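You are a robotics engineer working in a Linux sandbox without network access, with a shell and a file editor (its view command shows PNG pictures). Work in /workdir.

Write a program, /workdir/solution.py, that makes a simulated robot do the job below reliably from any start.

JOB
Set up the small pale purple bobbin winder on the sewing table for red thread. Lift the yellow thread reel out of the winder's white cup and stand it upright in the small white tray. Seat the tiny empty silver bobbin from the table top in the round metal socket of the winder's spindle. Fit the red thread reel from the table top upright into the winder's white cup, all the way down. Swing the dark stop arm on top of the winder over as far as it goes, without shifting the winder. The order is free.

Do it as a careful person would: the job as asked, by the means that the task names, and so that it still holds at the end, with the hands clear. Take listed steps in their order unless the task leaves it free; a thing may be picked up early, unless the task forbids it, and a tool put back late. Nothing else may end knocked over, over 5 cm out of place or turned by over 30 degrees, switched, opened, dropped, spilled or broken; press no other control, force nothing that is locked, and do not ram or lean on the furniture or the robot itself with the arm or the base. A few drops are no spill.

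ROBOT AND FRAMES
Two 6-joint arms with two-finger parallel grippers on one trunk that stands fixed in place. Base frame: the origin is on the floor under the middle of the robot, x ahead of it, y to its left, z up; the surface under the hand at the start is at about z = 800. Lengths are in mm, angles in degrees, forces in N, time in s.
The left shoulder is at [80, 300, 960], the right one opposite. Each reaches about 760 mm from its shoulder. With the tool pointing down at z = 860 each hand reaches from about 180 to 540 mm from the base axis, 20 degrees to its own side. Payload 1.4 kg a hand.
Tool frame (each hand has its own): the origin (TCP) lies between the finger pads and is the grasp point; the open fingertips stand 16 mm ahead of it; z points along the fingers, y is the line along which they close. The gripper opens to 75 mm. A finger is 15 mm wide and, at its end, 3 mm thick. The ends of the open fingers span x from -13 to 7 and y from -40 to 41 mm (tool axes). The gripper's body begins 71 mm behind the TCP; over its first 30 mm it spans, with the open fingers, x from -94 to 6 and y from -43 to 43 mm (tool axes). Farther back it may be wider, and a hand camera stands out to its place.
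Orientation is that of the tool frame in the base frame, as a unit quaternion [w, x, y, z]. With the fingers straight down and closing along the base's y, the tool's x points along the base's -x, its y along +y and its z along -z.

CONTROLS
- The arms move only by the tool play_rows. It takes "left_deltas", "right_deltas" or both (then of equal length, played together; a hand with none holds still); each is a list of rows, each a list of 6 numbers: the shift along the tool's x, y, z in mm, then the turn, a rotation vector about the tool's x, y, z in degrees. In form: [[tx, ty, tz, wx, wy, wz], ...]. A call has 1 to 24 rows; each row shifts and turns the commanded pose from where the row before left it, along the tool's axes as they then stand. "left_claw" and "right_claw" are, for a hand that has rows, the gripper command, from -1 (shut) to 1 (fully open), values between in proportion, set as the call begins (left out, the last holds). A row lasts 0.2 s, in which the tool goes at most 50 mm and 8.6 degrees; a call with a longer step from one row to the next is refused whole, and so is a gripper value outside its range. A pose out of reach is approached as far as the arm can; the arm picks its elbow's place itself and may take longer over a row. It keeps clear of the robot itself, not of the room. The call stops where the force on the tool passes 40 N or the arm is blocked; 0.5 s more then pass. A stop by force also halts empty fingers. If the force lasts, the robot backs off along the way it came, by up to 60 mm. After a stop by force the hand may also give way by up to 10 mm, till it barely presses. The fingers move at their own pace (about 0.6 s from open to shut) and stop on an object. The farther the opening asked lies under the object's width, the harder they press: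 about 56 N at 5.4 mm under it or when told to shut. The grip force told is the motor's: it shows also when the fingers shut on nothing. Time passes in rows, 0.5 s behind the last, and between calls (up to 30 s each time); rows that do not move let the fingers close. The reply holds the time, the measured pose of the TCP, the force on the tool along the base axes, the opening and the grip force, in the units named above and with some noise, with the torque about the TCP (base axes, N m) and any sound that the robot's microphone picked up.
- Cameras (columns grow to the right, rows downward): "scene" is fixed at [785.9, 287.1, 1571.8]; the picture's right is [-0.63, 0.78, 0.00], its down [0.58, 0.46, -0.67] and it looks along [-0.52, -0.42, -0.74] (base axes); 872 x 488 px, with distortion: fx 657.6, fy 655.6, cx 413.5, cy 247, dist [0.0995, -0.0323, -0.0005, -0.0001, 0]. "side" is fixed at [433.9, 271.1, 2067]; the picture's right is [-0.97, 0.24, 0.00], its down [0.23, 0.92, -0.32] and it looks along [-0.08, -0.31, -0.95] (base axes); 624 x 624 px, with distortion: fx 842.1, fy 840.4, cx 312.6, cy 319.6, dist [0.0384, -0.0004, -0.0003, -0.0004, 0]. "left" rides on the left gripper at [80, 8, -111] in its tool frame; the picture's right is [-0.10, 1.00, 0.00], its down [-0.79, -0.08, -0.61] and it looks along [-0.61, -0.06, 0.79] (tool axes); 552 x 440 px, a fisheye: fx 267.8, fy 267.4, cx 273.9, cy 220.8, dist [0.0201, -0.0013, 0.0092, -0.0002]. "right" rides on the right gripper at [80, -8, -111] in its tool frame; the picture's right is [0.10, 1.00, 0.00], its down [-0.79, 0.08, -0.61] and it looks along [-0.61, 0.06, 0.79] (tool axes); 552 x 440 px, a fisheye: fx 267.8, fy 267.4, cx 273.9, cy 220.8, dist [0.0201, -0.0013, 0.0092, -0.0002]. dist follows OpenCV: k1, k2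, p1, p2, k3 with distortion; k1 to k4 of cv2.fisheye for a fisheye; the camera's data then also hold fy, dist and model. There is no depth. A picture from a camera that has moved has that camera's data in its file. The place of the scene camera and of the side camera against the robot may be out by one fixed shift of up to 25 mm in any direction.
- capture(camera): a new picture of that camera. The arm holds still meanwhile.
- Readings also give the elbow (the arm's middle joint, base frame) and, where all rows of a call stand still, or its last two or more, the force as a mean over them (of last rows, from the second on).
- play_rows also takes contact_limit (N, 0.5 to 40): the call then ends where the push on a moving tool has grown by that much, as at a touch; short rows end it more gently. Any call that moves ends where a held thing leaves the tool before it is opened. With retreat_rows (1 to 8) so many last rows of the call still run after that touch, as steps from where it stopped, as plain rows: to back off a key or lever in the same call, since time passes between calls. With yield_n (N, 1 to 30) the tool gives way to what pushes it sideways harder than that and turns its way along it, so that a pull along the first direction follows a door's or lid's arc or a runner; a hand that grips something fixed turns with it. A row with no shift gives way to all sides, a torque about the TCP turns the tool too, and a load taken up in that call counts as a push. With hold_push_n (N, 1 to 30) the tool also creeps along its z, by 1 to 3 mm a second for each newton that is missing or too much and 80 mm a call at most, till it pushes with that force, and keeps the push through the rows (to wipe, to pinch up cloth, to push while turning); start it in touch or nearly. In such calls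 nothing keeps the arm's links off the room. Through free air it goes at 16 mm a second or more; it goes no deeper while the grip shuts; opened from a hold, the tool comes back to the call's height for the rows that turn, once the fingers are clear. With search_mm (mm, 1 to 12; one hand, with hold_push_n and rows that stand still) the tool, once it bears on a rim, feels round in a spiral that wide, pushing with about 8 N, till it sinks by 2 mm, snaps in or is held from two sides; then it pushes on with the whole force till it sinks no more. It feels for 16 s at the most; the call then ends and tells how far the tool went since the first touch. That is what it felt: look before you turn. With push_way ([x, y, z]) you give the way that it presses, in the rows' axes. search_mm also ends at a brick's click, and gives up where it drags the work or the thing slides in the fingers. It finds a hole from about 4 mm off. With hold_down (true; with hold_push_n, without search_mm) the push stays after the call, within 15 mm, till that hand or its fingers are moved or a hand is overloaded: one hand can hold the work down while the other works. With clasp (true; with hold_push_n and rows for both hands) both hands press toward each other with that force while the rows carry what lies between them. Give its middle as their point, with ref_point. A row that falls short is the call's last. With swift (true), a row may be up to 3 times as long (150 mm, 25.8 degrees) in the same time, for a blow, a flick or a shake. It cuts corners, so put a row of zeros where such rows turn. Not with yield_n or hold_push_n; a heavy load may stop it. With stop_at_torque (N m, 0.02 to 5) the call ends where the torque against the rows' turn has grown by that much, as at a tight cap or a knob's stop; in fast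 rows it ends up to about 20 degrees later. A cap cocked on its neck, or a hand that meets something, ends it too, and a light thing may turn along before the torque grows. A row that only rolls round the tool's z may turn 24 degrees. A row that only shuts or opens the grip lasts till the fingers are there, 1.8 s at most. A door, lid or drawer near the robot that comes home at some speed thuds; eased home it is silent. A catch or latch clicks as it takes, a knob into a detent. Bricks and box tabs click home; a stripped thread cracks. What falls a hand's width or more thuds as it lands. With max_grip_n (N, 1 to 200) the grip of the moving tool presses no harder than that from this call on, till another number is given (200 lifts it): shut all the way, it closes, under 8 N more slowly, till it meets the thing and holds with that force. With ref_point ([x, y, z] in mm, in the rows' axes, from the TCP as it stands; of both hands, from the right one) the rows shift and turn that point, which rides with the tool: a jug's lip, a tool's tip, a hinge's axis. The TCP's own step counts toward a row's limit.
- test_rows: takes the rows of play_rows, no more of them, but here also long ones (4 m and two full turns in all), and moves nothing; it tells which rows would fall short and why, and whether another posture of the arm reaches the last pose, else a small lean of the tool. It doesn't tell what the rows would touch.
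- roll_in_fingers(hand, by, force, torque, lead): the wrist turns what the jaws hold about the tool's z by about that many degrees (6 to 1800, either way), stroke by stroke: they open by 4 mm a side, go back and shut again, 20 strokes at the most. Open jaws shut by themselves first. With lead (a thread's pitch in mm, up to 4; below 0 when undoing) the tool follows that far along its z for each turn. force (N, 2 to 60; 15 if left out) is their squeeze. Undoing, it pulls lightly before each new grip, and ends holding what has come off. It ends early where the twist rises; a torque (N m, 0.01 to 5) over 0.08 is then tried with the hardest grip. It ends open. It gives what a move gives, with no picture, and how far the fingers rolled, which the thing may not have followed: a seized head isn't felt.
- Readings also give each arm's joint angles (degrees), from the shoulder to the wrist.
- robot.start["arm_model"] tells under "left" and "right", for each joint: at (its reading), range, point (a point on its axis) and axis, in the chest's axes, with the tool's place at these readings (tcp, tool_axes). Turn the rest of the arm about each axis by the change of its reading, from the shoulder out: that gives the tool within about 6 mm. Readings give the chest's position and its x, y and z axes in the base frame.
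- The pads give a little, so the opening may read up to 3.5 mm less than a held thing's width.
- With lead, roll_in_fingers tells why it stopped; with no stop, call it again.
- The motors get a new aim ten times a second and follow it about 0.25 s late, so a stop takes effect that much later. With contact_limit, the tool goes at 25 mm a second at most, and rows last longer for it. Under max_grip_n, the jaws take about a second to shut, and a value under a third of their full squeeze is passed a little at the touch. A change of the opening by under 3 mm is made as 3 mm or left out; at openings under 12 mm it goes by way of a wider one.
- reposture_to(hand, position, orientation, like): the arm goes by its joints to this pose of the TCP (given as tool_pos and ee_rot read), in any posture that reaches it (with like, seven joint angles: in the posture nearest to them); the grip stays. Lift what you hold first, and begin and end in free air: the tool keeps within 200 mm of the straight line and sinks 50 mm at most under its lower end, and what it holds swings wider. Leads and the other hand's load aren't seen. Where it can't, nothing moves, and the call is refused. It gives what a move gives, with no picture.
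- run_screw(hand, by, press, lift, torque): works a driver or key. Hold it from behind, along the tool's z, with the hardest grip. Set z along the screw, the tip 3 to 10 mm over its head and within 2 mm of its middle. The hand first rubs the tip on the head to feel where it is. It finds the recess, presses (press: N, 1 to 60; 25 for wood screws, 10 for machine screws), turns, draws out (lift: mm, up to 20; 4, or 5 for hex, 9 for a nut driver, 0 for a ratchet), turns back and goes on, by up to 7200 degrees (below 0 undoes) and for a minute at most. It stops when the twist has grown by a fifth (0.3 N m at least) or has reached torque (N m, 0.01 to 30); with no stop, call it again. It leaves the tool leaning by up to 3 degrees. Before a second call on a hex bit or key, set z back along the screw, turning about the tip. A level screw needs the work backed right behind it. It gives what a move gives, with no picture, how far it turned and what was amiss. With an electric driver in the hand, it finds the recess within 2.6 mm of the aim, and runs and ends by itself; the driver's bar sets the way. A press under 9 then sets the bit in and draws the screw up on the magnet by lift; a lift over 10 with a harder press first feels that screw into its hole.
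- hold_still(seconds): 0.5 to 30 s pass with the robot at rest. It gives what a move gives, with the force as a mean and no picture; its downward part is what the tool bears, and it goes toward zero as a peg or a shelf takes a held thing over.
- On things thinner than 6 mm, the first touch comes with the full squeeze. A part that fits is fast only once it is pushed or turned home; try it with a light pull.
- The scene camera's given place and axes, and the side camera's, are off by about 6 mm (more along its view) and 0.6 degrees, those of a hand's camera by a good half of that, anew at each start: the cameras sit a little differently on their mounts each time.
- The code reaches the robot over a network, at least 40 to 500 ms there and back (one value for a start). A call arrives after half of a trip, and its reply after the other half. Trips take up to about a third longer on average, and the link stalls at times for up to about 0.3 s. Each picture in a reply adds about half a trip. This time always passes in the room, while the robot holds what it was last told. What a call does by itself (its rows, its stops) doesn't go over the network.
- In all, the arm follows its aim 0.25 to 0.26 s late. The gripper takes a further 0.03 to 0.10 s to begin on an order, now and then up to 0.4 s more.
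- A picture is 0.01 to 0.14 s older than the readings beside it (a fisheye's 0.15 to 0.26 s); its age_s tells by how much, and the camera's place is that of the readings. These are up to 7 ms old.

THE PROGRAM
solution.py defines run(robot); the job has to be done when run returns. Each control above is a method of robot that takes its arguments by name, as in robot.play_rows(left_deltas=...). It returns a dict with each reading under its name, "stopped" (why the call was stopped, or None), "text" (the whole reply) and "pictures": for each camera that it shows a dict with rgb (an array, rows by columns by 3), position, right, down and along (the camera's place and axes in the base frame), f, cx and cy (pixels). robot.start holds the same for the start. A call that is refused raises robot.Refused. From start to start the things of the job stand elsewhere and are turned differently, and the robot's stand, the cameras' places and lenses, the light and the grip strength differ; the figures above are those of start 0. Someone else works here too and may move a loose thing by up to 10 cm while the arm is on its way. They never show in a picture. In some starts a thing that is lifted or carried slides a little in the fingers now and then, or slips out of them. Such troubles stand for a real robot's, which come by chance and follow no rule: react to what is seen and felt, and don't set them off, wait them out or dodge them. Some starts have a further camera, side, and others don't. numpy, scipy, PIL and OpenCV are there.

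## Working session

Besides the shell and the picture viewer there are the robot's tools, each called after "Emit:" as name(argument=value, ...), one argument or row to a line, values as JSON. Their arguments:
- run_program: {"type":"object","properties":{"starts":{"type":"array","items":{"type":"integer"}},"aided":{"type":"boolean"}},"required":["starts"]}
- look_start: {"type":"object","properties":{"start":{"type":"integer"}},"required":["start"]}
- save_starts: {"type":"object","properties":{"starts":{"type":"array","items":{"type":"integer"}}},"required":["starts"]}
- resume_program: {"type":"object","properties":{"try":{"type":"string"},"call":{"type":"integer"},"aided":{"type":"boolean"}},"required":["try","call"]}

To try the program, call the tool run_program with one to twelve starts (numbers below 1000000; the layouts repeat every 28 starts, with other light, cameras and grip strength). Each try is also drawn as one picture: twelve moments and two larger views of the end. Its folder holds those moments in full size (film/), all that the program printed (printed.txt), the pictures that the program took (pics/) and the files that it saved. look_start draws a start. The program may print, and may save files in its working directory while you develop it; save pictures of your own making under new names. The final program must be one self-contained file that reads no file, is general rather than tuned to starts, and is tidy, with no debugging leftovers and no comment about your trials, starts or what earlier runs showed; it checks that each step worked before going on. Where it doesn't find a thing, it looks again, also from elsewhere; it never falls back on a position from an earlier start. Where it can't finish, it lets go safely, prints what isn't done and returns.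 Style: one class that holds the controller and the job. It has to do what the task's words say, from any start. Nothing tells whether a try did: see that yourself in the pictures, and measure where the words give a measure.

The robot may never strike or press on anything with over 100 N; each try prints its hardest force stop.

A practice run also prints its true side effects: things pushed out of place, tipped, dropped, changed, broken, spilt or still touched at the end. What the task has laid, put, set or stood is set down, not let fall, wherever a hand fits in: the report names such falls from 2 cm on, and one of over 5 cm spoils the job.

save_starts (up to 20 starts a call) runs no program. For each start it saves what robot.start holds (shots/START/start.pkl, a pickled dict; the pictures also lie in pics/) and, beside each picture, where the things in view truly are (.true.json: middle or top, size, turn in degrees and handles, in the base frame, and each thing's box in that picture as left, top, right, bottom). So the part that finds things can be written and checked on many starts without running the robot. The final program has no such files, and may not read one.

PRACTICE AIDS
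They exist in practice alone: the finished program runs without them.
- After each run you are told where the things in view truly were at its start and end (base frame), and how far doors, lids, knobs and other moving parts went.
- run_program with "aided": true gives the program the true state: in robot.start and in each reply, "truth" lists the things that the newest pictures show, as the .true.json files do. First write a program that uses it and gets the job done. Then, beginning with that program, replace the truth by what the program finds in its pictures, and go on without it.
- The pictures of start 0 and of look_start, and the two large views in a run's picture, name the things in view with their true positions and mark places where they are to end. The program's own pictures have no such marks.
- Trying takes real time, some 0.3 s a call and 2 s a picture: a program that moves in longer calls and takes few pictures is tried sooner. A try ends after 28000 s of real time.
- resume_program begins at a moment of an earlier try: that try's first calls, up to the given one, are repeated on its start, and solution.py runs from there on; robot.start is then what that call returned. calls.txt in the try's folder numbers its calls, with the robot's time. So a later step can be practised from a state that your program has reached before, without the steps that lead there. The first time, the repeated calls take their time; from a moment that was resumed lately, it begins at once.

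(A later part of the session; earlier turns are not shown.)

```bash
cd /workdir/dev; ls -lt | head -30; cat mk.sh; wc -l p1_helpers.py p2_job.py ../solution.py
```

```text
total 1963336
-rw-r--r-- 1 agent agent     28152 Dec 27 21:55 m.png
-rw-r--r-- 1 agent agent     39615 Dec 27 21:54 p2_job.py
-rw-r--r-- 1 agent agent       164 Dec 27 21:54 sub.py
-rw-r--r-- 1 agent agent      1888 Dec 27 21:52 y13.py
-rw-r--r-- 1 agent agent      1113 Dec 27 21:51 y12.py
-rw-r--r-- 1 agent agent      6024 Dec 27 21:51 shim.py
-rw-r--r-- 1 agent agent     29099 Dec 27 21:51 p1_helpers.py
-rw-r--r-- 1 agent agent       843 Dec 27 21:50 y11.py
-rw-r--r-- 1 agent agent      1299 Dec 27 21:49 y10.py
-rw-r--r-- 1 agent agent      2447 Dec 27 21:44 y9.py
-rw-r--r-- 1 agent agent      3761 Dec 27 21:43 y8.py
-rw-r--r-- 1 agent agent      1423 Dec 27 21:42 y7.py
-rw-r--r-- 1 agent agent       900 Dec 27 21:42 y6.py
-rw-r--r-- 1 agent agent 283878913 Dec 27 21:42 maps.pkl
-rw-r--r-- 1 agent agent       552 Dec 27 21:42 y5.py
-rw-r--r-- 1 agent agent       882 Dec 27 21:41 y4.py
-rw-r--r-- 1 agent agent      1559 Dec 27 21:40 y3.py
-rw-r--r-- 1 agent agent       723 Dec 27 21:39 y2.py
-rw-r--r-- 1 agent agent       756 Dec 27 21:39 y1.py
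-rw-r--r-- 1 agent agent       899 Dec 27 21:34 f_tmp.py
-rw-r--r-- 1 agent agent       701 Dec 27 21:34 f_resume.py
-rw-r--r-- 1 agent agent       198 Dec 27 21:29 f_cut.py
-rw-r--r-- 1 agent agent     38703 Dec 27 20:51 p2_v028.py
-rw-r--r-- 1 agent agent     28733 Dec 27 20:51 p1_v028.py
-rw-r--r-- 1 agent agent      1188 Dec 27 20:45 f_tamp.py
-rw-r--r-- 1 agent agent       799 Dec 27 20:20 w39.py
-rw-r--r-- 1 agent agent      1881 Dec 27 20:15 w38.py
-rw-r--r-- 1 agent agent       986 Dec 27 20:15 w37.py
-rw-r--r-- 1 agent agent    292498 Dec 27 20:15 sights.pkl
#!/bin/sh
cd /workdir/dev; cat p1_helpers.py p2_job.py ${1:-shim.py} $2 > ../solution.py; python -m pyflakes ../solution.py 2>/dev/null | grep -v "imported but unused"; python -c "import ast;ast.parse(open('/workdir/solution.py').read())"
   616 p1_helpers.py
   769 p2_job.py
  1386 ../solution.py
  2771 total
```

```bash
cd /workdir/dev; cat p1_helpers.py
```

```text
"""Sets up the bobbin winder for red thread.

The motors' readings are only roughly true, so every thing is measured with a hand camera, by
fitting its outline to the edges in the picture, and the hand is steered by what is seen.
Lengths are in mm, angles in degrees; a pose is a 4 x 4 matrix in the base frame.
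"""
import itertools
from collections import namedtuple
from types import SimpleNamespace

import cv2
import numpy as np
from scipy.optimize import least_squares
from scipy.spatial.transform import Rotation

# The winder's frame lies on the table under its middle, with its display facing -x.
BODY_MIDDLE, BODY_HALF, BODY_ROUND = np.array([0, 0, 29.0]), np.array([55.3, 90, 25.5]), 13.0
BODY_TOP = BODY_MIDDLE[2] + BODY_HALF[2]
SOCKET, SOCKET_RIM, SOCKET_RADIUS = np.array([10, -20, 58.0]), 63.7, 11.8
CUP, CUP_RIM, CUP_RADIUS = np.array([10, 55, 55.0]), 69.0, 17.9
PIVOT, LEVER_TRAVEL = np.array([28, -63, 66.5]), 25.0
LEVER_MIDDLE, LEVER_HALF, LEVER_ROUND = np.array([-28, 0, 0.0]), np.array([29.8, 4.85, 10.5]), 3.0
# The sewing machine's frame lies on the table under its red switch. Its room is given as boxes
# (middle, half size), with some to spare: base, switch, column with head, dials and handwheel.
BASE_MIDDLE, BASE_HALF, BASE_ROUND = np.array([105, 190, 33.0]), np.array([100, 230, 27.0]), 10.0
MACHINE_BOXES = [(BASE_MIDDLE, BASE_HALF + 4), ((0, 0, 33), (10, 14, 20)), ((115, 190, 155), (56, 232, 155)),
                 ((55, 20, 188), (14, 30, 76)), ((115, -50, 230), (44, 20, 44))]
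# The frames of the loose things lie in the middle of their undersides, z up.
REEL_RADIUS, REEL_HEIGHT, THREAD_RADIUS, THREAD_SPAN = 13.2, 56.0, 14.3, (3.7, 52.2)
BOBBIN_RADIUS, BOBBIN_HEIGHT, FLANGE, HUB_RADIUS = 10.2, 11.5, 0.7, 4.2
TRAY_HALF, TRAY_HEIGHT, TRAY_FLOOR = np.array([35.0, 65.0]), 14.0, 4.0

# The point between the fingers' lowest corners, in the tool frame.
TIP = np.array([4.0, 0, 16.0])
# Sections of a finger: distance behind its end, thickness, width.
FINGER = np.array([[0, 2.8, 13.5], [27.2, 7.75, 30.6], [60, 21.6, 51.3], [84, 31.7, 98]])
# The joints that move; how far their zeros may be out; how far friction lets them trail their aim.
JOINTS = [0, 1, 3, 4, 5, 6]
ZERO_SPREAD = np.array([0.7, 0.7, 0.7, 2, 2, 4])
FRICTION = np.array([0.08, 0.8, 0.35, 0.35, 0.2, 0.2])
ELBOW_LEAST = 28.0
TABLE = 800.0

# Pictures are balanced so that the table has this colour. A tint weighs the colour channels so
# that the inner side of an edge comes out higher than the outer; ANY takes every edge.
WOOD = np.array([130.0, 97.0, 60.0])
PALE, DEEP, DARK, ANY = (0, 0, 1), (0, 0, -1), (-0.33, -0.34, -0.33), (0, 0, 0)
AHEAD, LEFT, UP = np.eye(3)


# ---------------------------------------------------------------- poses

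def unit(v):
    return v / (np.linalg.norm(v, axis=-1, keepdims=True) + 1e-12)


def turn(degrees):
    """The rotation matrix of a rotation vector."""
    return cv2.Rodrigues(np.radians(np.asarray(degrees, float)))[0]


def turn_of(matrix):
    return np.degrees(Rotation.from_matrix(matrix).as_rotvec())


def pose(point=(0, 0, 0), axes=np.eye(3)):
    result = np.eye(4)
    result[:3, :3], result[:3, 3] = axes, point
    return result


def standing(point, yaw=0.0):
    return pose(point, turn(UP * yaw))


def apply(frame, points):
    return np.asarray(points, float) @ frame[:3, :3].T + frame[:3, 3]


def inverse(frame):
    return pose(-frame[:3, :3].T @ frame[:3, 3], frame[:3, :3].T)


def nudged(frame, step):
    """The pose shifted by step[:3] and turned about its origin by step[3:], in base axes."""
    return pose(frame[:3, 3] + step[:3], turn(step[3:]) @ frame[:3, :3])


def shifted(frame, shift):
    return pose(frame[:3, 3] + shift, frame[:3, :3])


def step_between(start, end):
    return np.r_[end[:3, 3] - start[:3, 3], turn_of(end[:3, :3] @ start[:3, :3].T)]


def lean_of(frame):
    return np.degrees(np.arccos(np.clip(frame[2, 2], -1, 1)))


def bearing(v):
    return np.degrees(np.arctan2(v[1], v[0]))


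def level(heading):
    return np.array([np.cos(np.radians(heading)), np.sin(np.radians(heading)), 0])


def hand_pose(tip, heading, tilt):
    """The tool with its tip at a point, jaws level, fingers tilted from plumb toward a heading."""
    axes = turn(UP * heading) @ turn([0, 180 - tilt, 0])
    return pose(np.asarray(tip) - axes @ TIP, axes)


# ---------------------------------------------------------------- cameras

def eye_of(picture):
    axes = np.c_[picture["right"], picture["down"], picture["along"]]
    return pose(picture["position"], Rotation.from_matrix(axes).as_matrix())


def view_of(picture, eye, gain):
    """A picture made ready for measuring. Its corners, outside the lens's circle, count as hidden."""
    rgb = (picture["rgb"] * gain).astype(np.float32)
    rows, columns = np.indices(rgb.shape[:2])
    corners = np.hypot(columns - picture["cx"], rows - picture["cy"]) > 1.14 * picture["f"]
    return {"eye": eye, "lens": np.r_[picture["dist"][::-1], 1], "focal": np.array([picture["f"], picture["fy"]]),
            "centre": np.array([picture["cx"], picture["cy"]]), "rgb": rgb, "light": (rgb / 255) ** 1.8,
            "hidden": corners.astype(np.uint8)}


def project(view, points):
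    """Pixels of points of the base frame in a fisheye view."""
    local = apply(inverse(view["eye"]), points)
    off_axis = np.hypot(local[..., 0], local[..., 1]) + 1e-9
    angle = np.minimum(np.arctan2(off_axis, local[..., 2]), 1.7)
    scale = angle * np.polyval(view["lens"], angle ** 2) / off_axis
    return local[..., :2] * scale[..., None] * view["focal"] + view["centre"]


def sample(image, pixels, outside=0, method=cv2.INTER_CUBIC):
    """The image's values at a two-dimensional array of pixels."""
    if not pixels.size:
        return np.zeros(pixels.shape[:2] + image.shape[2:])
    return cv2.remap(image, pixels.astype(np.float32), None, method, borderValue=outside)


def covered(view, solids, margin=3):
    """The view with the pictures of convex solids, given as point clouds, marked as hidden."""
    mask = np.zeros_like(view["hidden"])
    for points in solids:
        pixels = np.clip(project(view, points), -2000, 2000)
        cv2.fillConvexPoly(mask, cv2.convexHull(np.round(pixels).astype(np.int32)), 1)
    mask = cv2.dilate(mask, cv2.getStructuringElement(cv2.MORPH_ELLIPSE, (2 * margin + 1,) * 2))
    return {**view, "hidden": view["hidden"] | mask}


def is_open(view, pixels):
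    return sample(view["hidden"], pixels, 1, cv2.INTER_NEAREST) == 0


# ---------------------------------------------------------------- solids

def box_points(low, high, count=5):
    axes = [np.linspace(a, b, count) for a, b in zip(low, high)]
    return np.array(list(itertools.product(*axes)))


def ring(radius, height, angles):
    return np.c_[radius * np.cos(angles), radius * np.sin(angles), np.full(len(angles), height)]


def drum_points(radius, low, high):
    angles = np.radians(np.arange(0, 360, 20))
    return np.vstack([ring(radius, z, angles) for z in (low, (low + high) / 2, high)])


def gripper_solids(width):
    """The gripper as convex point clouds in the tool frame."""
    solids = [box_points((-94, -46, -101), (6, 46, -68)), box_points((-90, -40, -200), (-5, 40, -101))]
    for side, (a, b) in itertools.product((-1, 1), zip(FINGER, FINGER[1:])):
        solids.append(np.array([
            [TIP[0] - far * broad, side * (width / 2 + outer * thick), TIP[2] - back]
            for back, thick, broad in np.linspace(a, b, 6) for far in (0, 0.5, 1) for outer in (0, 1)]))
    return solids


# ---------------------------------------------------------------- outlines
# An outline is a function of the eye's place in the thing's frame. It gives one row for each edge
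# point in sight: the point, the edge's direction, the outward direction and the tint.

def edges(points, along, outward, tint):
    return np.hstack([np.broadcast_to(part, np.shape(points)) for part in (points, along, outward, tint)])


def line_edges(a, b, outward, tint, count):
    a, b = np.array(a, float), np.array(b, float)
    return edges(np.linspace(a, b, count + 2)[1:-1], unit(b - a), outward, tint)


def circle_edges(radius, height, angles, tint, middle=(0, 0), outward=None):
    radial = ring(1, 0, angles)
    return edges(radial * radius + [*middle, height], np.cross(UP, radial),
                 radial if outward is None else outward, tint)


def rounded_box_edges(eye, middle, half, radius, tint, spacing):
    eye, core = eye - middle, half - radius
    points, normals = [], []
    for k, side_i, side_j, way in itertools.product(range(3), (-1, 1), (-1, 1), (-1, 1)):
        i, j = (k + 1) % 3, (k + 2) % 3
        to_eye = np.array([eye[i] - side_i * core[i], eye[j] - side_j * core[j]])
        angle = np.arctan2(to_eye[1], to_eye[0]) + way * np.arccos(min(1, radius / np.hypot(*to_eye)))
        if np.cos(angle) * side_i >= 0 and np.sin(angle) * side_j >= 0:
            count = max(2, int(2 * core[k] / spacing))
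            row, normal = np.zeros((2, count, 3))
            row[:, k] = np.linspace(-core[k], core[k], count)
            row[:, [i, j]] = side_i * core[i], side_j * core[j]
            normal[:, [i, j]] = np.cos(angle), np.sin(angle)
            points.append(row)
            normals.append(normal)
    normals = np.vstack(normals)
    points = np.vstack(points) + radius * normals
    return edges(points + middle, unit(np.cross(normals, points - eye)), normals, tint)


def winder_outline(eye):
    """The body, the mouths of socket and cup, the display and the frame of the switch."""
    facing = np.radians(bearing(eye - CUP))
    parts = [rounded_box_edges(eye, BODY_MIDDLE, BODY_HALF, BODY_ROUND, PALE, 4.0),
             circle_edges(SOCKET_RADIUS, SOCKET_RIM, np.radians(np.arange(0, 360, 20)), DARK, SOCKET[:2]),
             circle_edges(CUP_RADIUS, CUP_RIM, facing + np.linspace(-1.2, 1.2, 12), DEEP, CUP[:2])]
    if eye[0] < -BODY_HALF[0] - 20:
        x, (left, right), (low, high) = -55.6, (-12.5, 42.5), (19.0, 38.8)
        parts += [line_edges((x, left, low), (x, right, low), -UP, DARK, 14),
                  line_edges((x, left, high), (x, right, high), UP, DARK, 14),
                  line_edges((x, left, low), (x, left, high), (0, -1, 0), DARK, 8),
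                  line_edges((x, right, low), (x, right, high), (0, 1, 0), DARK, 8),
                  line_edges((-55.1, -64.1, 42), (-55.1, -45, 42), UP, DARK, 6),
                  line_edges((-55.1, -64.1, 20), (-55.1, -64.1, 42), (0, -1, 0), DARK, 6)]
    return np.vstack(parts)


def lever_outline(eye):
    """The stop arm's ends and its side toward the socket, which the pushing fingers leave in sight."""
    rows = rounded_box_edges(eye, LEVER_MIDDLE, LEVER_HALF, LEVER_ROUND, DARK, 1.2)
    return rows[rows[:, 7] > -0.5]


def lever_at(winder, angle):
    return winder @ standing(PIVOT, -angle)


def machine_outline(eye):
    """The base's edges round its corner next to the switch."""
    rows = rounded_box_edges(eye, BASE_MIDDLE, BASE_HALF, BASE_ROUND, PALE, 5.0)
    return rows[(rows[:, 6:8].min(1) < -0.2) & (rows[:, 1] < BASE_MIDDLE[1])]


def tray_outline(eye):
    parts = []
    for axis, side in itertools.product((0, 1), (-1, 1)):
        outward, along = np.eye(3)[axis] * side, np.eye(3)[1 - axis] * (TRAY_HALF[1 - axis] - 10)
        middle = outward * TRAY_HALF[axis] + UP * (1.5 if eye @ outward > TRAY_HALF[axis] else TRAY_HEIGHT - 0.5)
        parts.append(line_edges(middle - along, middle + along, outward, PALE, int(TRAY_HALF[1 - axis] / 3)))
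    return np.vstack(parts)


def reel_outline(eye):
    """The thread's sides and ends, and the rims of the white caps."""
    facing = np.radians(bearing(eye))
    graze = np.arccos(min(1, THREAD_RADIUS / np.hypot(*eye[:2])))
    near, far = facing + np.linspace(-0.8, 0.8, 11) * graze, facing + np.pi + np.linspace(-1.6, 1.6, 17)
    parts = [line_edges(*(outward * THREAD_RADIUS + UP * z for z in THREAD_SPAN), outward, ANY, 12)
             for outward in ring(1, 0, facing + np.array([-graze, graze]))]
    for end, thread_end, outward in zip((0, REEL_HEIGHT), THREAD_SPAN, (-UP, UP)):
        parts.append(circle_edges(REEL_RADIUS, thread_end, near, DEEP, outward=outward))
        if (eye[2] - end) * outward[2] > 8:
            parts.append(circle_edges(REEL_RADIUS, end, far, PALE))
        else:
            parts.append(circle_edges(REEL_RADIUS, end, near, PALE, outward=outward))
    return np.vstack(parts)


def bobbin_outline(eye, far_tint=ANY):
    """The flanges' faces that look toward the eye, less what the near flange and the hub hide."""
    angles = np.radians(bearing(eye) + np.arange(0, 360, 10))
    near, far = (BOBBIN_HEIGHT, FLANGE) if eye[2] > BOBBIN_HEIGHT / 2 else (0, BOBBIN_HEIGHT - FLANGE)
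    rim = circle_edges(BOBBIN_RADIUS, far, angles, far_tint)
    sight = eye - rim[:, :3]
    passing = rim[:, :2] + sight[:, :2] * np.clip((near - far) / (sight[:, 2:] + 1e-9), 0, 1)
    way = unit(sight[:, :2])
    ahead = -(rim[:, :2] * way).sum(1, keepdims=True)
    behind_hub = (ahead[:, 0] > 0) & (np.linalg.norm(rim[:, :2] + way * ahead, axis=1) < HUB_RADIUS + 0.5)
    in_sight = (np.linalg.norm(passing, axis=1) > BOBBIN_RADIUS + 2) & ~behind_hub
    return np.vstack([circle_edges(BOBBIN_RADIUS, near, angles, ANY), rim[in_sight]])


def sunk(outline, depth):
    """The outline of a thing that stands so deep in a hole."""
    return lambda eye: (rows := outline(eye))[rows[:, 2] >= depth]


def finger_outline(width):
    parts = []
    for side in (-1, 1):
        across = np.array([0, side, 0.0])
        inner = [TIP + across * width / 2 - UP * back for back in FINGER[:, 0]]
        outer = [point + across * thick for point, thick in zip(inner, FINGER[:, 1])]
        far = [point - [broad, 0, 0] for point, broad in zip(inner, FINGER[:, 2])]
        parts += [line_edges(inner[0] + across, outer[0] - across, UP, DARK, 4),
                  line_edges(outer[0], outer[1], across, DARK, 10),
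                  line_edges(outer[1], (outer[1] + 3 * outer[2]) / 4, across, DARK, 10),
                  line_edges(far[0], (far[1] + 2 * far[2]) / 3, -across, DARK, 16)]
    return np.vstack(parts)


# ---------------------------------------------------------------- fitting outlines to pictures

# A pose, the share of the unhidden edge points that lie on an edge there, their number, and how far off it is.
Fit = namedtuple("Fit", "frame share count distance")
NO_FIT = Fit(None, 0.0, 0, np.inf)


def best_of(fits):
    return max(fits, key=lambda fit: fit.share * fit.count / fit.distance, default=NO_FIT)


def lay_out(view, outline, frame):
    """The outline's unhidden rows at a pose, with their pixels and outward normals in the picture."""
    rows = outline(apply(inverse(frame), view["eye"][:3, 3]))
    pixels, along, outward = project(view, apply(frame, rows[:, :3] + 0.02 * np.stack(
        [0 * rows[:, :3], rows[:, 3:6], rows[:, 6:9]])))
    normals = unit(along - pixels)[:, ::-1] * [1, -1]
    normals *= np.sign(((outward - pixels) * normals).sum(1, keepdims=True))
    keep = is_open(view, pixels[None])[0]
    return rows[keep], pixels[keep], normals[keep]


def contrast(inner, outer, tints):
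    """The step across an edge, and its size against the light there."""
    change = inner - outer
    step = np.where(tints.any(-1), (change * tints).sum(-1), np.linalg.norm(change, axis=-1) / 1.7)
    return step, step / (0.04 + (inner + outer).mean(-1))


def trace(view, outline, frame, reach):
    """Seeks each edge point across its edge: the points, the pixels found, the normals, the hits."""
    rows, pixels, normals = lay_out(view, outline, frame)
    if not len(rows):
        return rows[:, :3], pixels, normals, np.zeros(0, bool)
    offsets = np.arange(-reach - 1.5, reach + 1.6, 0.5)
    profile = sample(view["light"], pixels[:, None] + offsets[:, None] * normals[:, None])
    step, strength = contrast(profile[:, :-4], profile[:, 4:], rows[:, None, 9:])
    peaks = (step[:, 1:-1] >= step[:, :-2]) & (step[:, 1:-1] >= step[:, 2:]) & (strength[:, 1:-1] > 0.08)
    merit = peaks * np.minimum(strength[:, 1:-1], 0.5) * (1 - 0.5 * np.abs(offsets[3:-3]) / reach)
    best, index = merit.argmax(1) + 1, np.arange(len(rows))
    a, b, c = (step[index, best + k] for k in (-1, 0, 1))
    offset = offsets[best + 2] + 0.25 * np.clip((c - a) / np.maximum(2 * b - a - c, 1e-9), -1, 1)
    return rows[:, :3], pixels + normals * offset[:, None], normals, merit.max(1) > 0


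def fit_outline(view, outline, start, spread, reaches=(5, 3, 2, 1.5), expected=None):
    """The fit that lays the outline on the picture's edges, within a spread of the expected pose."""
    frame, expected = start, start if expected is None else expected
    prior = 0.5 / np.asarray(spread, float)
    for reach in reaches:
        points, found, normals, hit = trace(view, outline, frame, reach)
        if hit.sum() < 8:
            return NO_FIT
        for _ in range(3):
            tried = [frame] + [nudged(frame, 0.01 * axis) for axis in np.eye(6)]
            miss = ((project(view, np.stack([apply(f, points) for f in tried])) - found) * normals).sum(-1)
            slope = (miss[1:] - miss[0]) / 0.01
            weight = hit / (1 + (miss[0] / (0.25 * reach)) ** 2)
            frame = nudged(frame, -np.linalg.solve(
                (slope * weight) @ slope.T + np.diag(prior ** 2),
                (slope * weight) @ miss[0] + prior ** 2 * step_between(expected, frame)))
    on_edge = hit & (np.abs(miss[0]) < 0.8)
    return Fit(frame, on_edge.mean(), int(on_edge.sum()), np.linalg.norm((frame - view["eye"])[:3, 3]))


def scan_outline(view, outline, frame, shifts):
    """The pose, among shifted ones, at which the outline meets the most contrast."""
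    rows, _, normals = lay_out({**view, "hidden": 0 * view["hidden"]}, outline, frame)
    if not len(rows):
        return frame
    pixels = project(view, apply(frame, rows[:, :3]) + shifts[:, None])
    inner, outer = (sample(view["light"], pixels + way * normals, method=cv2.INTER_LINEAR) for way in (-1, 1))
    merit = np.clip(contrast(inner, outer, rows[:, 9:])[1], 0, 0.3)
    return shifted(frame, shifts[np.where(is_open(view, pixels), merit, 0.06).mean(1).argmax()])


def crossing(sightings, height):
    """The point that best agrees with sightings (eye, point), each sure of its way but less of its range."""
    weight = np.diag([0, 0, 1 / 3.0 ** 2])
    total = weight @ (UP * height)
    for eye, point in sightings:
        distance, along = np.linalg.norm(point - eye), np.outer(*[unit(point - eye)] * 2)
        trust = (np.eye(3) - along) / (0.003 * distance) ** 2 + along / (7e-5 * distance ** 2) ** 2
        weight, total = weight + trust, total + trust @ point
    return np.linalg.solve(weight, total)


def grid(*spans):
    """Shifts that fill a box; each span is (direction, how far either way, spacing)."""
    runs = [np.arange(-far, far + 1e-6, spacing)[:, None] * way for way, far, spacing in spans]
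    return np.array([sum(parts) for parts in itertools.product(*runs)])


# ---------------------------------------------------------------- finding things

# For each thing: its outline, the half size of its box, and the height at which its colour is
# sought, with the least and the greatest area that the patch may have there.
KINDS = {
    "winder": (winder_outline, (56, 90, 27.5), 40, (4000, 60000)),
    "machine": (machine_outline, BASE_HALF, 32, (100, 2500)),
    "tray": (tray_outline, (35, 65, 7), 8, (3500, 16000)),
    "bobbin": (bobbin_outline, (10.3, 10.3, 5.8), 8, (90, 1300)),
    "red": (reel_outline, (14.3, 14.3, 28), 22, (100, 7000)),
    "yellow": (reel_outline, (14.3, 14.3, 28), 22, (100, 7000)),
}
REELS = ("red", "yellow")
# The stretch of table that is searched, in cells of 2 mm.
CELLS = np.stack(np.meshgrid(np.arange(200, 760, 2.0), np.arange(-580, 380, 2.0), [0], indexing="ij"), -1)[:, :, 0]


def colour_mask(view, name, on_wood=True):
    """The pixels that may belong to a thing. The bobbin is a mirror: on wood it is anything else, elsewhere dark."""
    red, green, blue = cv2.split(np.log(cv2.GaussianBlur(view["rgb"], (0, 0), 0.8) + 3))
    purple = red + blue - 2 * green
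    if name == "winder":
        return (blue > red - 0.35) & (purple > 0.03) & (green > np.log(50))
    if name == "tray":
        return (blue > red - 0.35) & (purple < 0.06) & (green > np.log(85))
    if name in ("red", "machine"):
        return (red > green + 0.35) & (purple > 0.2) & (red > np.log(30))
    if name == "yellow":
        return (green > blue + 0.85) & (red < green + 0.5) & (green > np.log(25))
    usual = np.log(cv2.medianBlur(np.clip(view["rgb"], 0, 255).astype(np.uint8), 61) + 3.0)
    if not on_wood:
        return green < usual[..., 1] - 0.3
    return (blue - red > np.minimum(usual[..., 2] - usual[..., 0] + 0.2, -0.4)) | (green < usual[..., 1] - 0.8)


def patches(view, name, floor):
    """The places on a level where a patch of the thing's colour and size shows."""
    _, _, height, (least, most) = KINDS[name]
    pixels, colour = project(view, CELLS + UP * (floor + height)), colour_mask(view, name, floor == TABLE)
    mask = sample(colour.astype(np.uint8), pixels, 0, cv2.INTER_NEAREST) & is_open(view, pixels)
    _, _, boxes, middles = cv2.connectedComponentsWithStats(cv2.morphologyEx(mask, cv2.MORPH_CLOSE, np.ones((3, 3))))
    return [CELLS[int(row), int(column)] + UP * floor for box, (column, row) in zip(boxes[1:], middles[1:])
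            if least < 4 * box[4] < most and max(box[2:4]) ** 2 < 8 * box[4]]


def socket_shades(view, winder):
    """The brightness just inside the socket's near rim, and where a seated bobbin's top would lie.

    Both are given against that of the winder's top. A bobbin casts the first into deep shade.
    """
    near = np.radians(bearing(apply(inverse(winder), view["eye"][:3, 3]) - SOCKET)) + np.linspace(-0.9, 0.9, 12)
    rings = ring(9, SOCKET_RIM, near), ring(5, SOCKET[2] + BOBBIN_HEIGHT, np.arange(12) / 2), ring(26, BODY_TOP, near)
    pixels = project(view, apply(winder, np.stack(rings) + SOCKET * [1, 1, 0]))
    gap, face, top = np.median(sample(view["rgb"], pixels).mean(-1), axis=1)
    return gap / top, face / top


def shows_colour(view, name, frame):
    """Whether the thread of a reel at this pose has that reel's colour, even in the hand's shade."""
    facing = level(bearing(apply(inverse(frame), view["eye"][:3, 3])))
    pixels = project(view, apply(frame, np.linspace(UP * 18, UP * 42, 10) + THREAD_RADIUS * facing))[None]
    mask = colour_mask({**view, "rgb": 3 * view["rgb"]}, name)
    return sample(mask.astype(np.uint8), pixels, 0, cv2.INTER_NEAREST).mean() > 0.4


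def shows_hole(view, frame):
    """Whether the dark hole that marks a reel's top is where this pose has it. None if that end is out of sight."""
    rings = np.stack([ring(radius, REEL_HEIGHT, np.arange(12) / 2) for radius in (0.5, 2, 3.5, 9)])
    pixels = project(view, apply(frame, rings))
    if unit(apply(inverse(frame), view["eye"][:3, 3]) - UP * REEL_HEIGHT)[2] < 0.3 or not is_open(view, pixels).all():
        return None
    shades = sample(view["rgb"], pixels).mean(-1)
    return bool(shades[:-1].min() < 0.6 * np.median(shades[-1]))


def spot_winder(view):
    """The winder's fit, sought in the whole picture without trusting the camera's place."""
    shifts = grid((AHEAD, 32, 4), (LEFT, 32, 4), (UP, 16, 8))
    for point, yaw in itertools.product(patches(view, "winder", TABLE), sorted(range(-180, 180, 10), key=abs)):
        start = scan_outline(view, winder_outline, standing(point, yaw), shifts)
        fit = fit_outline(view, winder_outline, start, (20, 20, 20, 5, 5, 10), (10, 8, 5, 3, 2, 1.5))
        if fit.share > 0.75 and fit.count > 120:
            return fit
    return NO_FIT


def table_map(views):
    """The y of the table's right edge, and for each cell how far the bare top reaches round it."""
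    wood = np.zeros(CELLS.shape[:2], np.uint8)
    for view in views:
        pixels = project(view, CELLS + UP * TABLE)
        red, _, blue = cv2.split(sample(view["rgb"], pixels, 0, cv2.INTER_LINEAR))
        seen = is_open(view, pixels).astype(np.uint8)
        wood |= cv2.morphologyEx(seen & (blue < 0.62 * red), cv2.MORPH_OPEN, np.ones((5, 5)))
    return CELLS[0, np.argmax(wood.sum(0) > 40), 1], 2 * cv2.distanceTransform(wood, cv2.DIST_L2, 5)


def height_of(name):
    return 2 * KINDS[name][1][2]


def middle_of(name, frame):
    return apply(frame, UP * height_of(name) / 2)


def lying(name, point, yaw):
    """The pose of a round thing that lies on its side over a point. Its own x points down."""
    axes = turn(UP * yaw) @ turn(LEFT * 90)
    return pose(point + UP * KINDS[name][1][0] - axes[:, 2] * height_of(name) / 2, axes)


def flipped(name, frame):
    """The pose of a round thing with its ends changed over."""
    return frame @ pose(UP * height_of(name), turn(AHEAD * 180))


def is_fallen(frame):
    return lean_of(frame) > 45


def solid_of(name, frame):
    """The thing at a pose as a convex point cloud."""
    half = np.array(KINDS[name][1], float)
    if half[0] == half[1]:
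        return apply(frame, drum_points(half[0], 0, 2 * half[2]))
    return apply(frame, box_points(half * [-1, -1, 0], half * [1, 1, 2]))


def boxes_of(name):
    """The room that a thing takes, as boxes (middle, half size) in its own frame."""
    half = np.array(KINDS[name][1], float)
    if name == "winder":
        return [(UP * half[2], half), (CUP, (19, 19, CUP_RIM - CUP[2])), (PIVOT + LEVER_MIDDLE, LEVER_HALF)]
    if name == "machine":
        return MACHINE_BOXES
    if name == "tray":
        return [(np.zeros(3), (*TRAY_HALF, TRAY_FLOOR))] + [
            (UP * half[2] + way * (half - 1.5), np.where(way, 1.5, half)) for way in (AHEAD, -AHEAD, LEFT, -LEFT)]
    return [(UP * half[2], half)]


def gap_to(points, name, frame):
    local = apply(inverse(frame), points)
    return min(np.linalg.norm(np.maximum(np.abs(local - middle) - half, 0), axis=1).min()
               for middle, half in boxes_of(name))


# ---------------------------------------------------------------- kinematics

def arm_of(start, hand):
    model, chest = start["arm_model"][hand], np.array(start["chest position"])
    limits = np.array(model["range"])[JOINTS].T + [[4], [-4]]
    limits[0, 2] = ELBOW_LEAST
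    return {"points": np.array(model["point"])[JOINTS] + chest, "axes": unit(np.array(model["axis"])[JOINTS]),
            "rest": np.array(model["at"])[JOINTS], "limits": limits,
            "tool": pose(model["tcp"] + chest, Rotation.from_matrix(np.transpose(model["tool_axes"])).as_matrix())}


def forward(arm, angles):
    """The tool's pose at these joint angles, and its change for one degree of each joint."""
    frame, points, axes = np.eye(4), [], []
    for point, axis, angle in zip(arm["points"], arm["axes"], angles - arm["rest"]):
        points.append(apply(frame, point))
        axes.append(frame[:3, :3] @ axis)
        swing = turn(axis * angle)
        frame = frame @ pose(point - swing @ point, swing)
    tool = frame @ arm["tool"]
    return tool, np.vstack([np.radians(np.cross(axes, tool[:3, 3] - points)).T, np.transpose(axes)])


def rows_between(arm, start, end):
    """The fewest rows that lead the joints evenly from one set of angles to another."""
    for count in itertools.count(1):
        frames = [forward(arm, angles)[0] for angles in np.linspace(start, end, count + 1)]
        rows = np.array([step_between(a, b).reshape(2, 3) @ a[:3, :3] for a, b in zip(frames, frames[1:])])
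        if (np.linalg.norm(rows, axis=2) < (48, 8.4)).all():
            return rows.reshape(-1, 6).tolist()


def joint_step(arm, angles, target, damping=0.003):
    """The change of the joints that brings the tool toward a pose, and how far off it is."""
    weight = np.repeat([1, 3], 3)
    tool, slope = forward(arm, angles)
    miss, slope = step_between(tool, target) * weight, slope * weight[:, None]
    return np.linalg.solve(slope.T @ slope + damping * np.eye(6), slope.T @ miss), np.linalg.norm(miss)


def solve_joints(arm, target, angles):
    """The joint angles for a tool pose, or None where it is out of reach."""
    for _ in range(25):
        change, miss = joint_step(arm, angles, target)
        if miss < 0.01:
            return angles
        angles = np.clip(angles + change * min(1, 20 / np.abs(change).max()), *arm["limits"])
    return None


def calibrated(arm, mount, sightings, winder):
    """The arm with its joints' zeros set so that all sightings put the winder in one level place."""
    def misses(values):
        trial, frame = {**arm, "rest": arm["rest"] - values[:6]}, nudged(winder, values[6:].dot(np.eye(6)[[0, 1, 5]]))
        steps = [step_between(frame, forward(trial, angles)[0] @ mount @ seen) for angles, seen in sightings]
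        return np.r_[values[:6] / ZERO_SPREAD, (steps / np.repeat([1, 0.3], 3)).ravel()]

    values = least_squares(misses, np.zeros(9), loss="soft_l1", f_scale=2).x
    return {**arm, "rest": arm["rest"] - values[:6]}, nudged(winder, values[6:].dot(np.eye(6)[[0, 1, 5]]))
```

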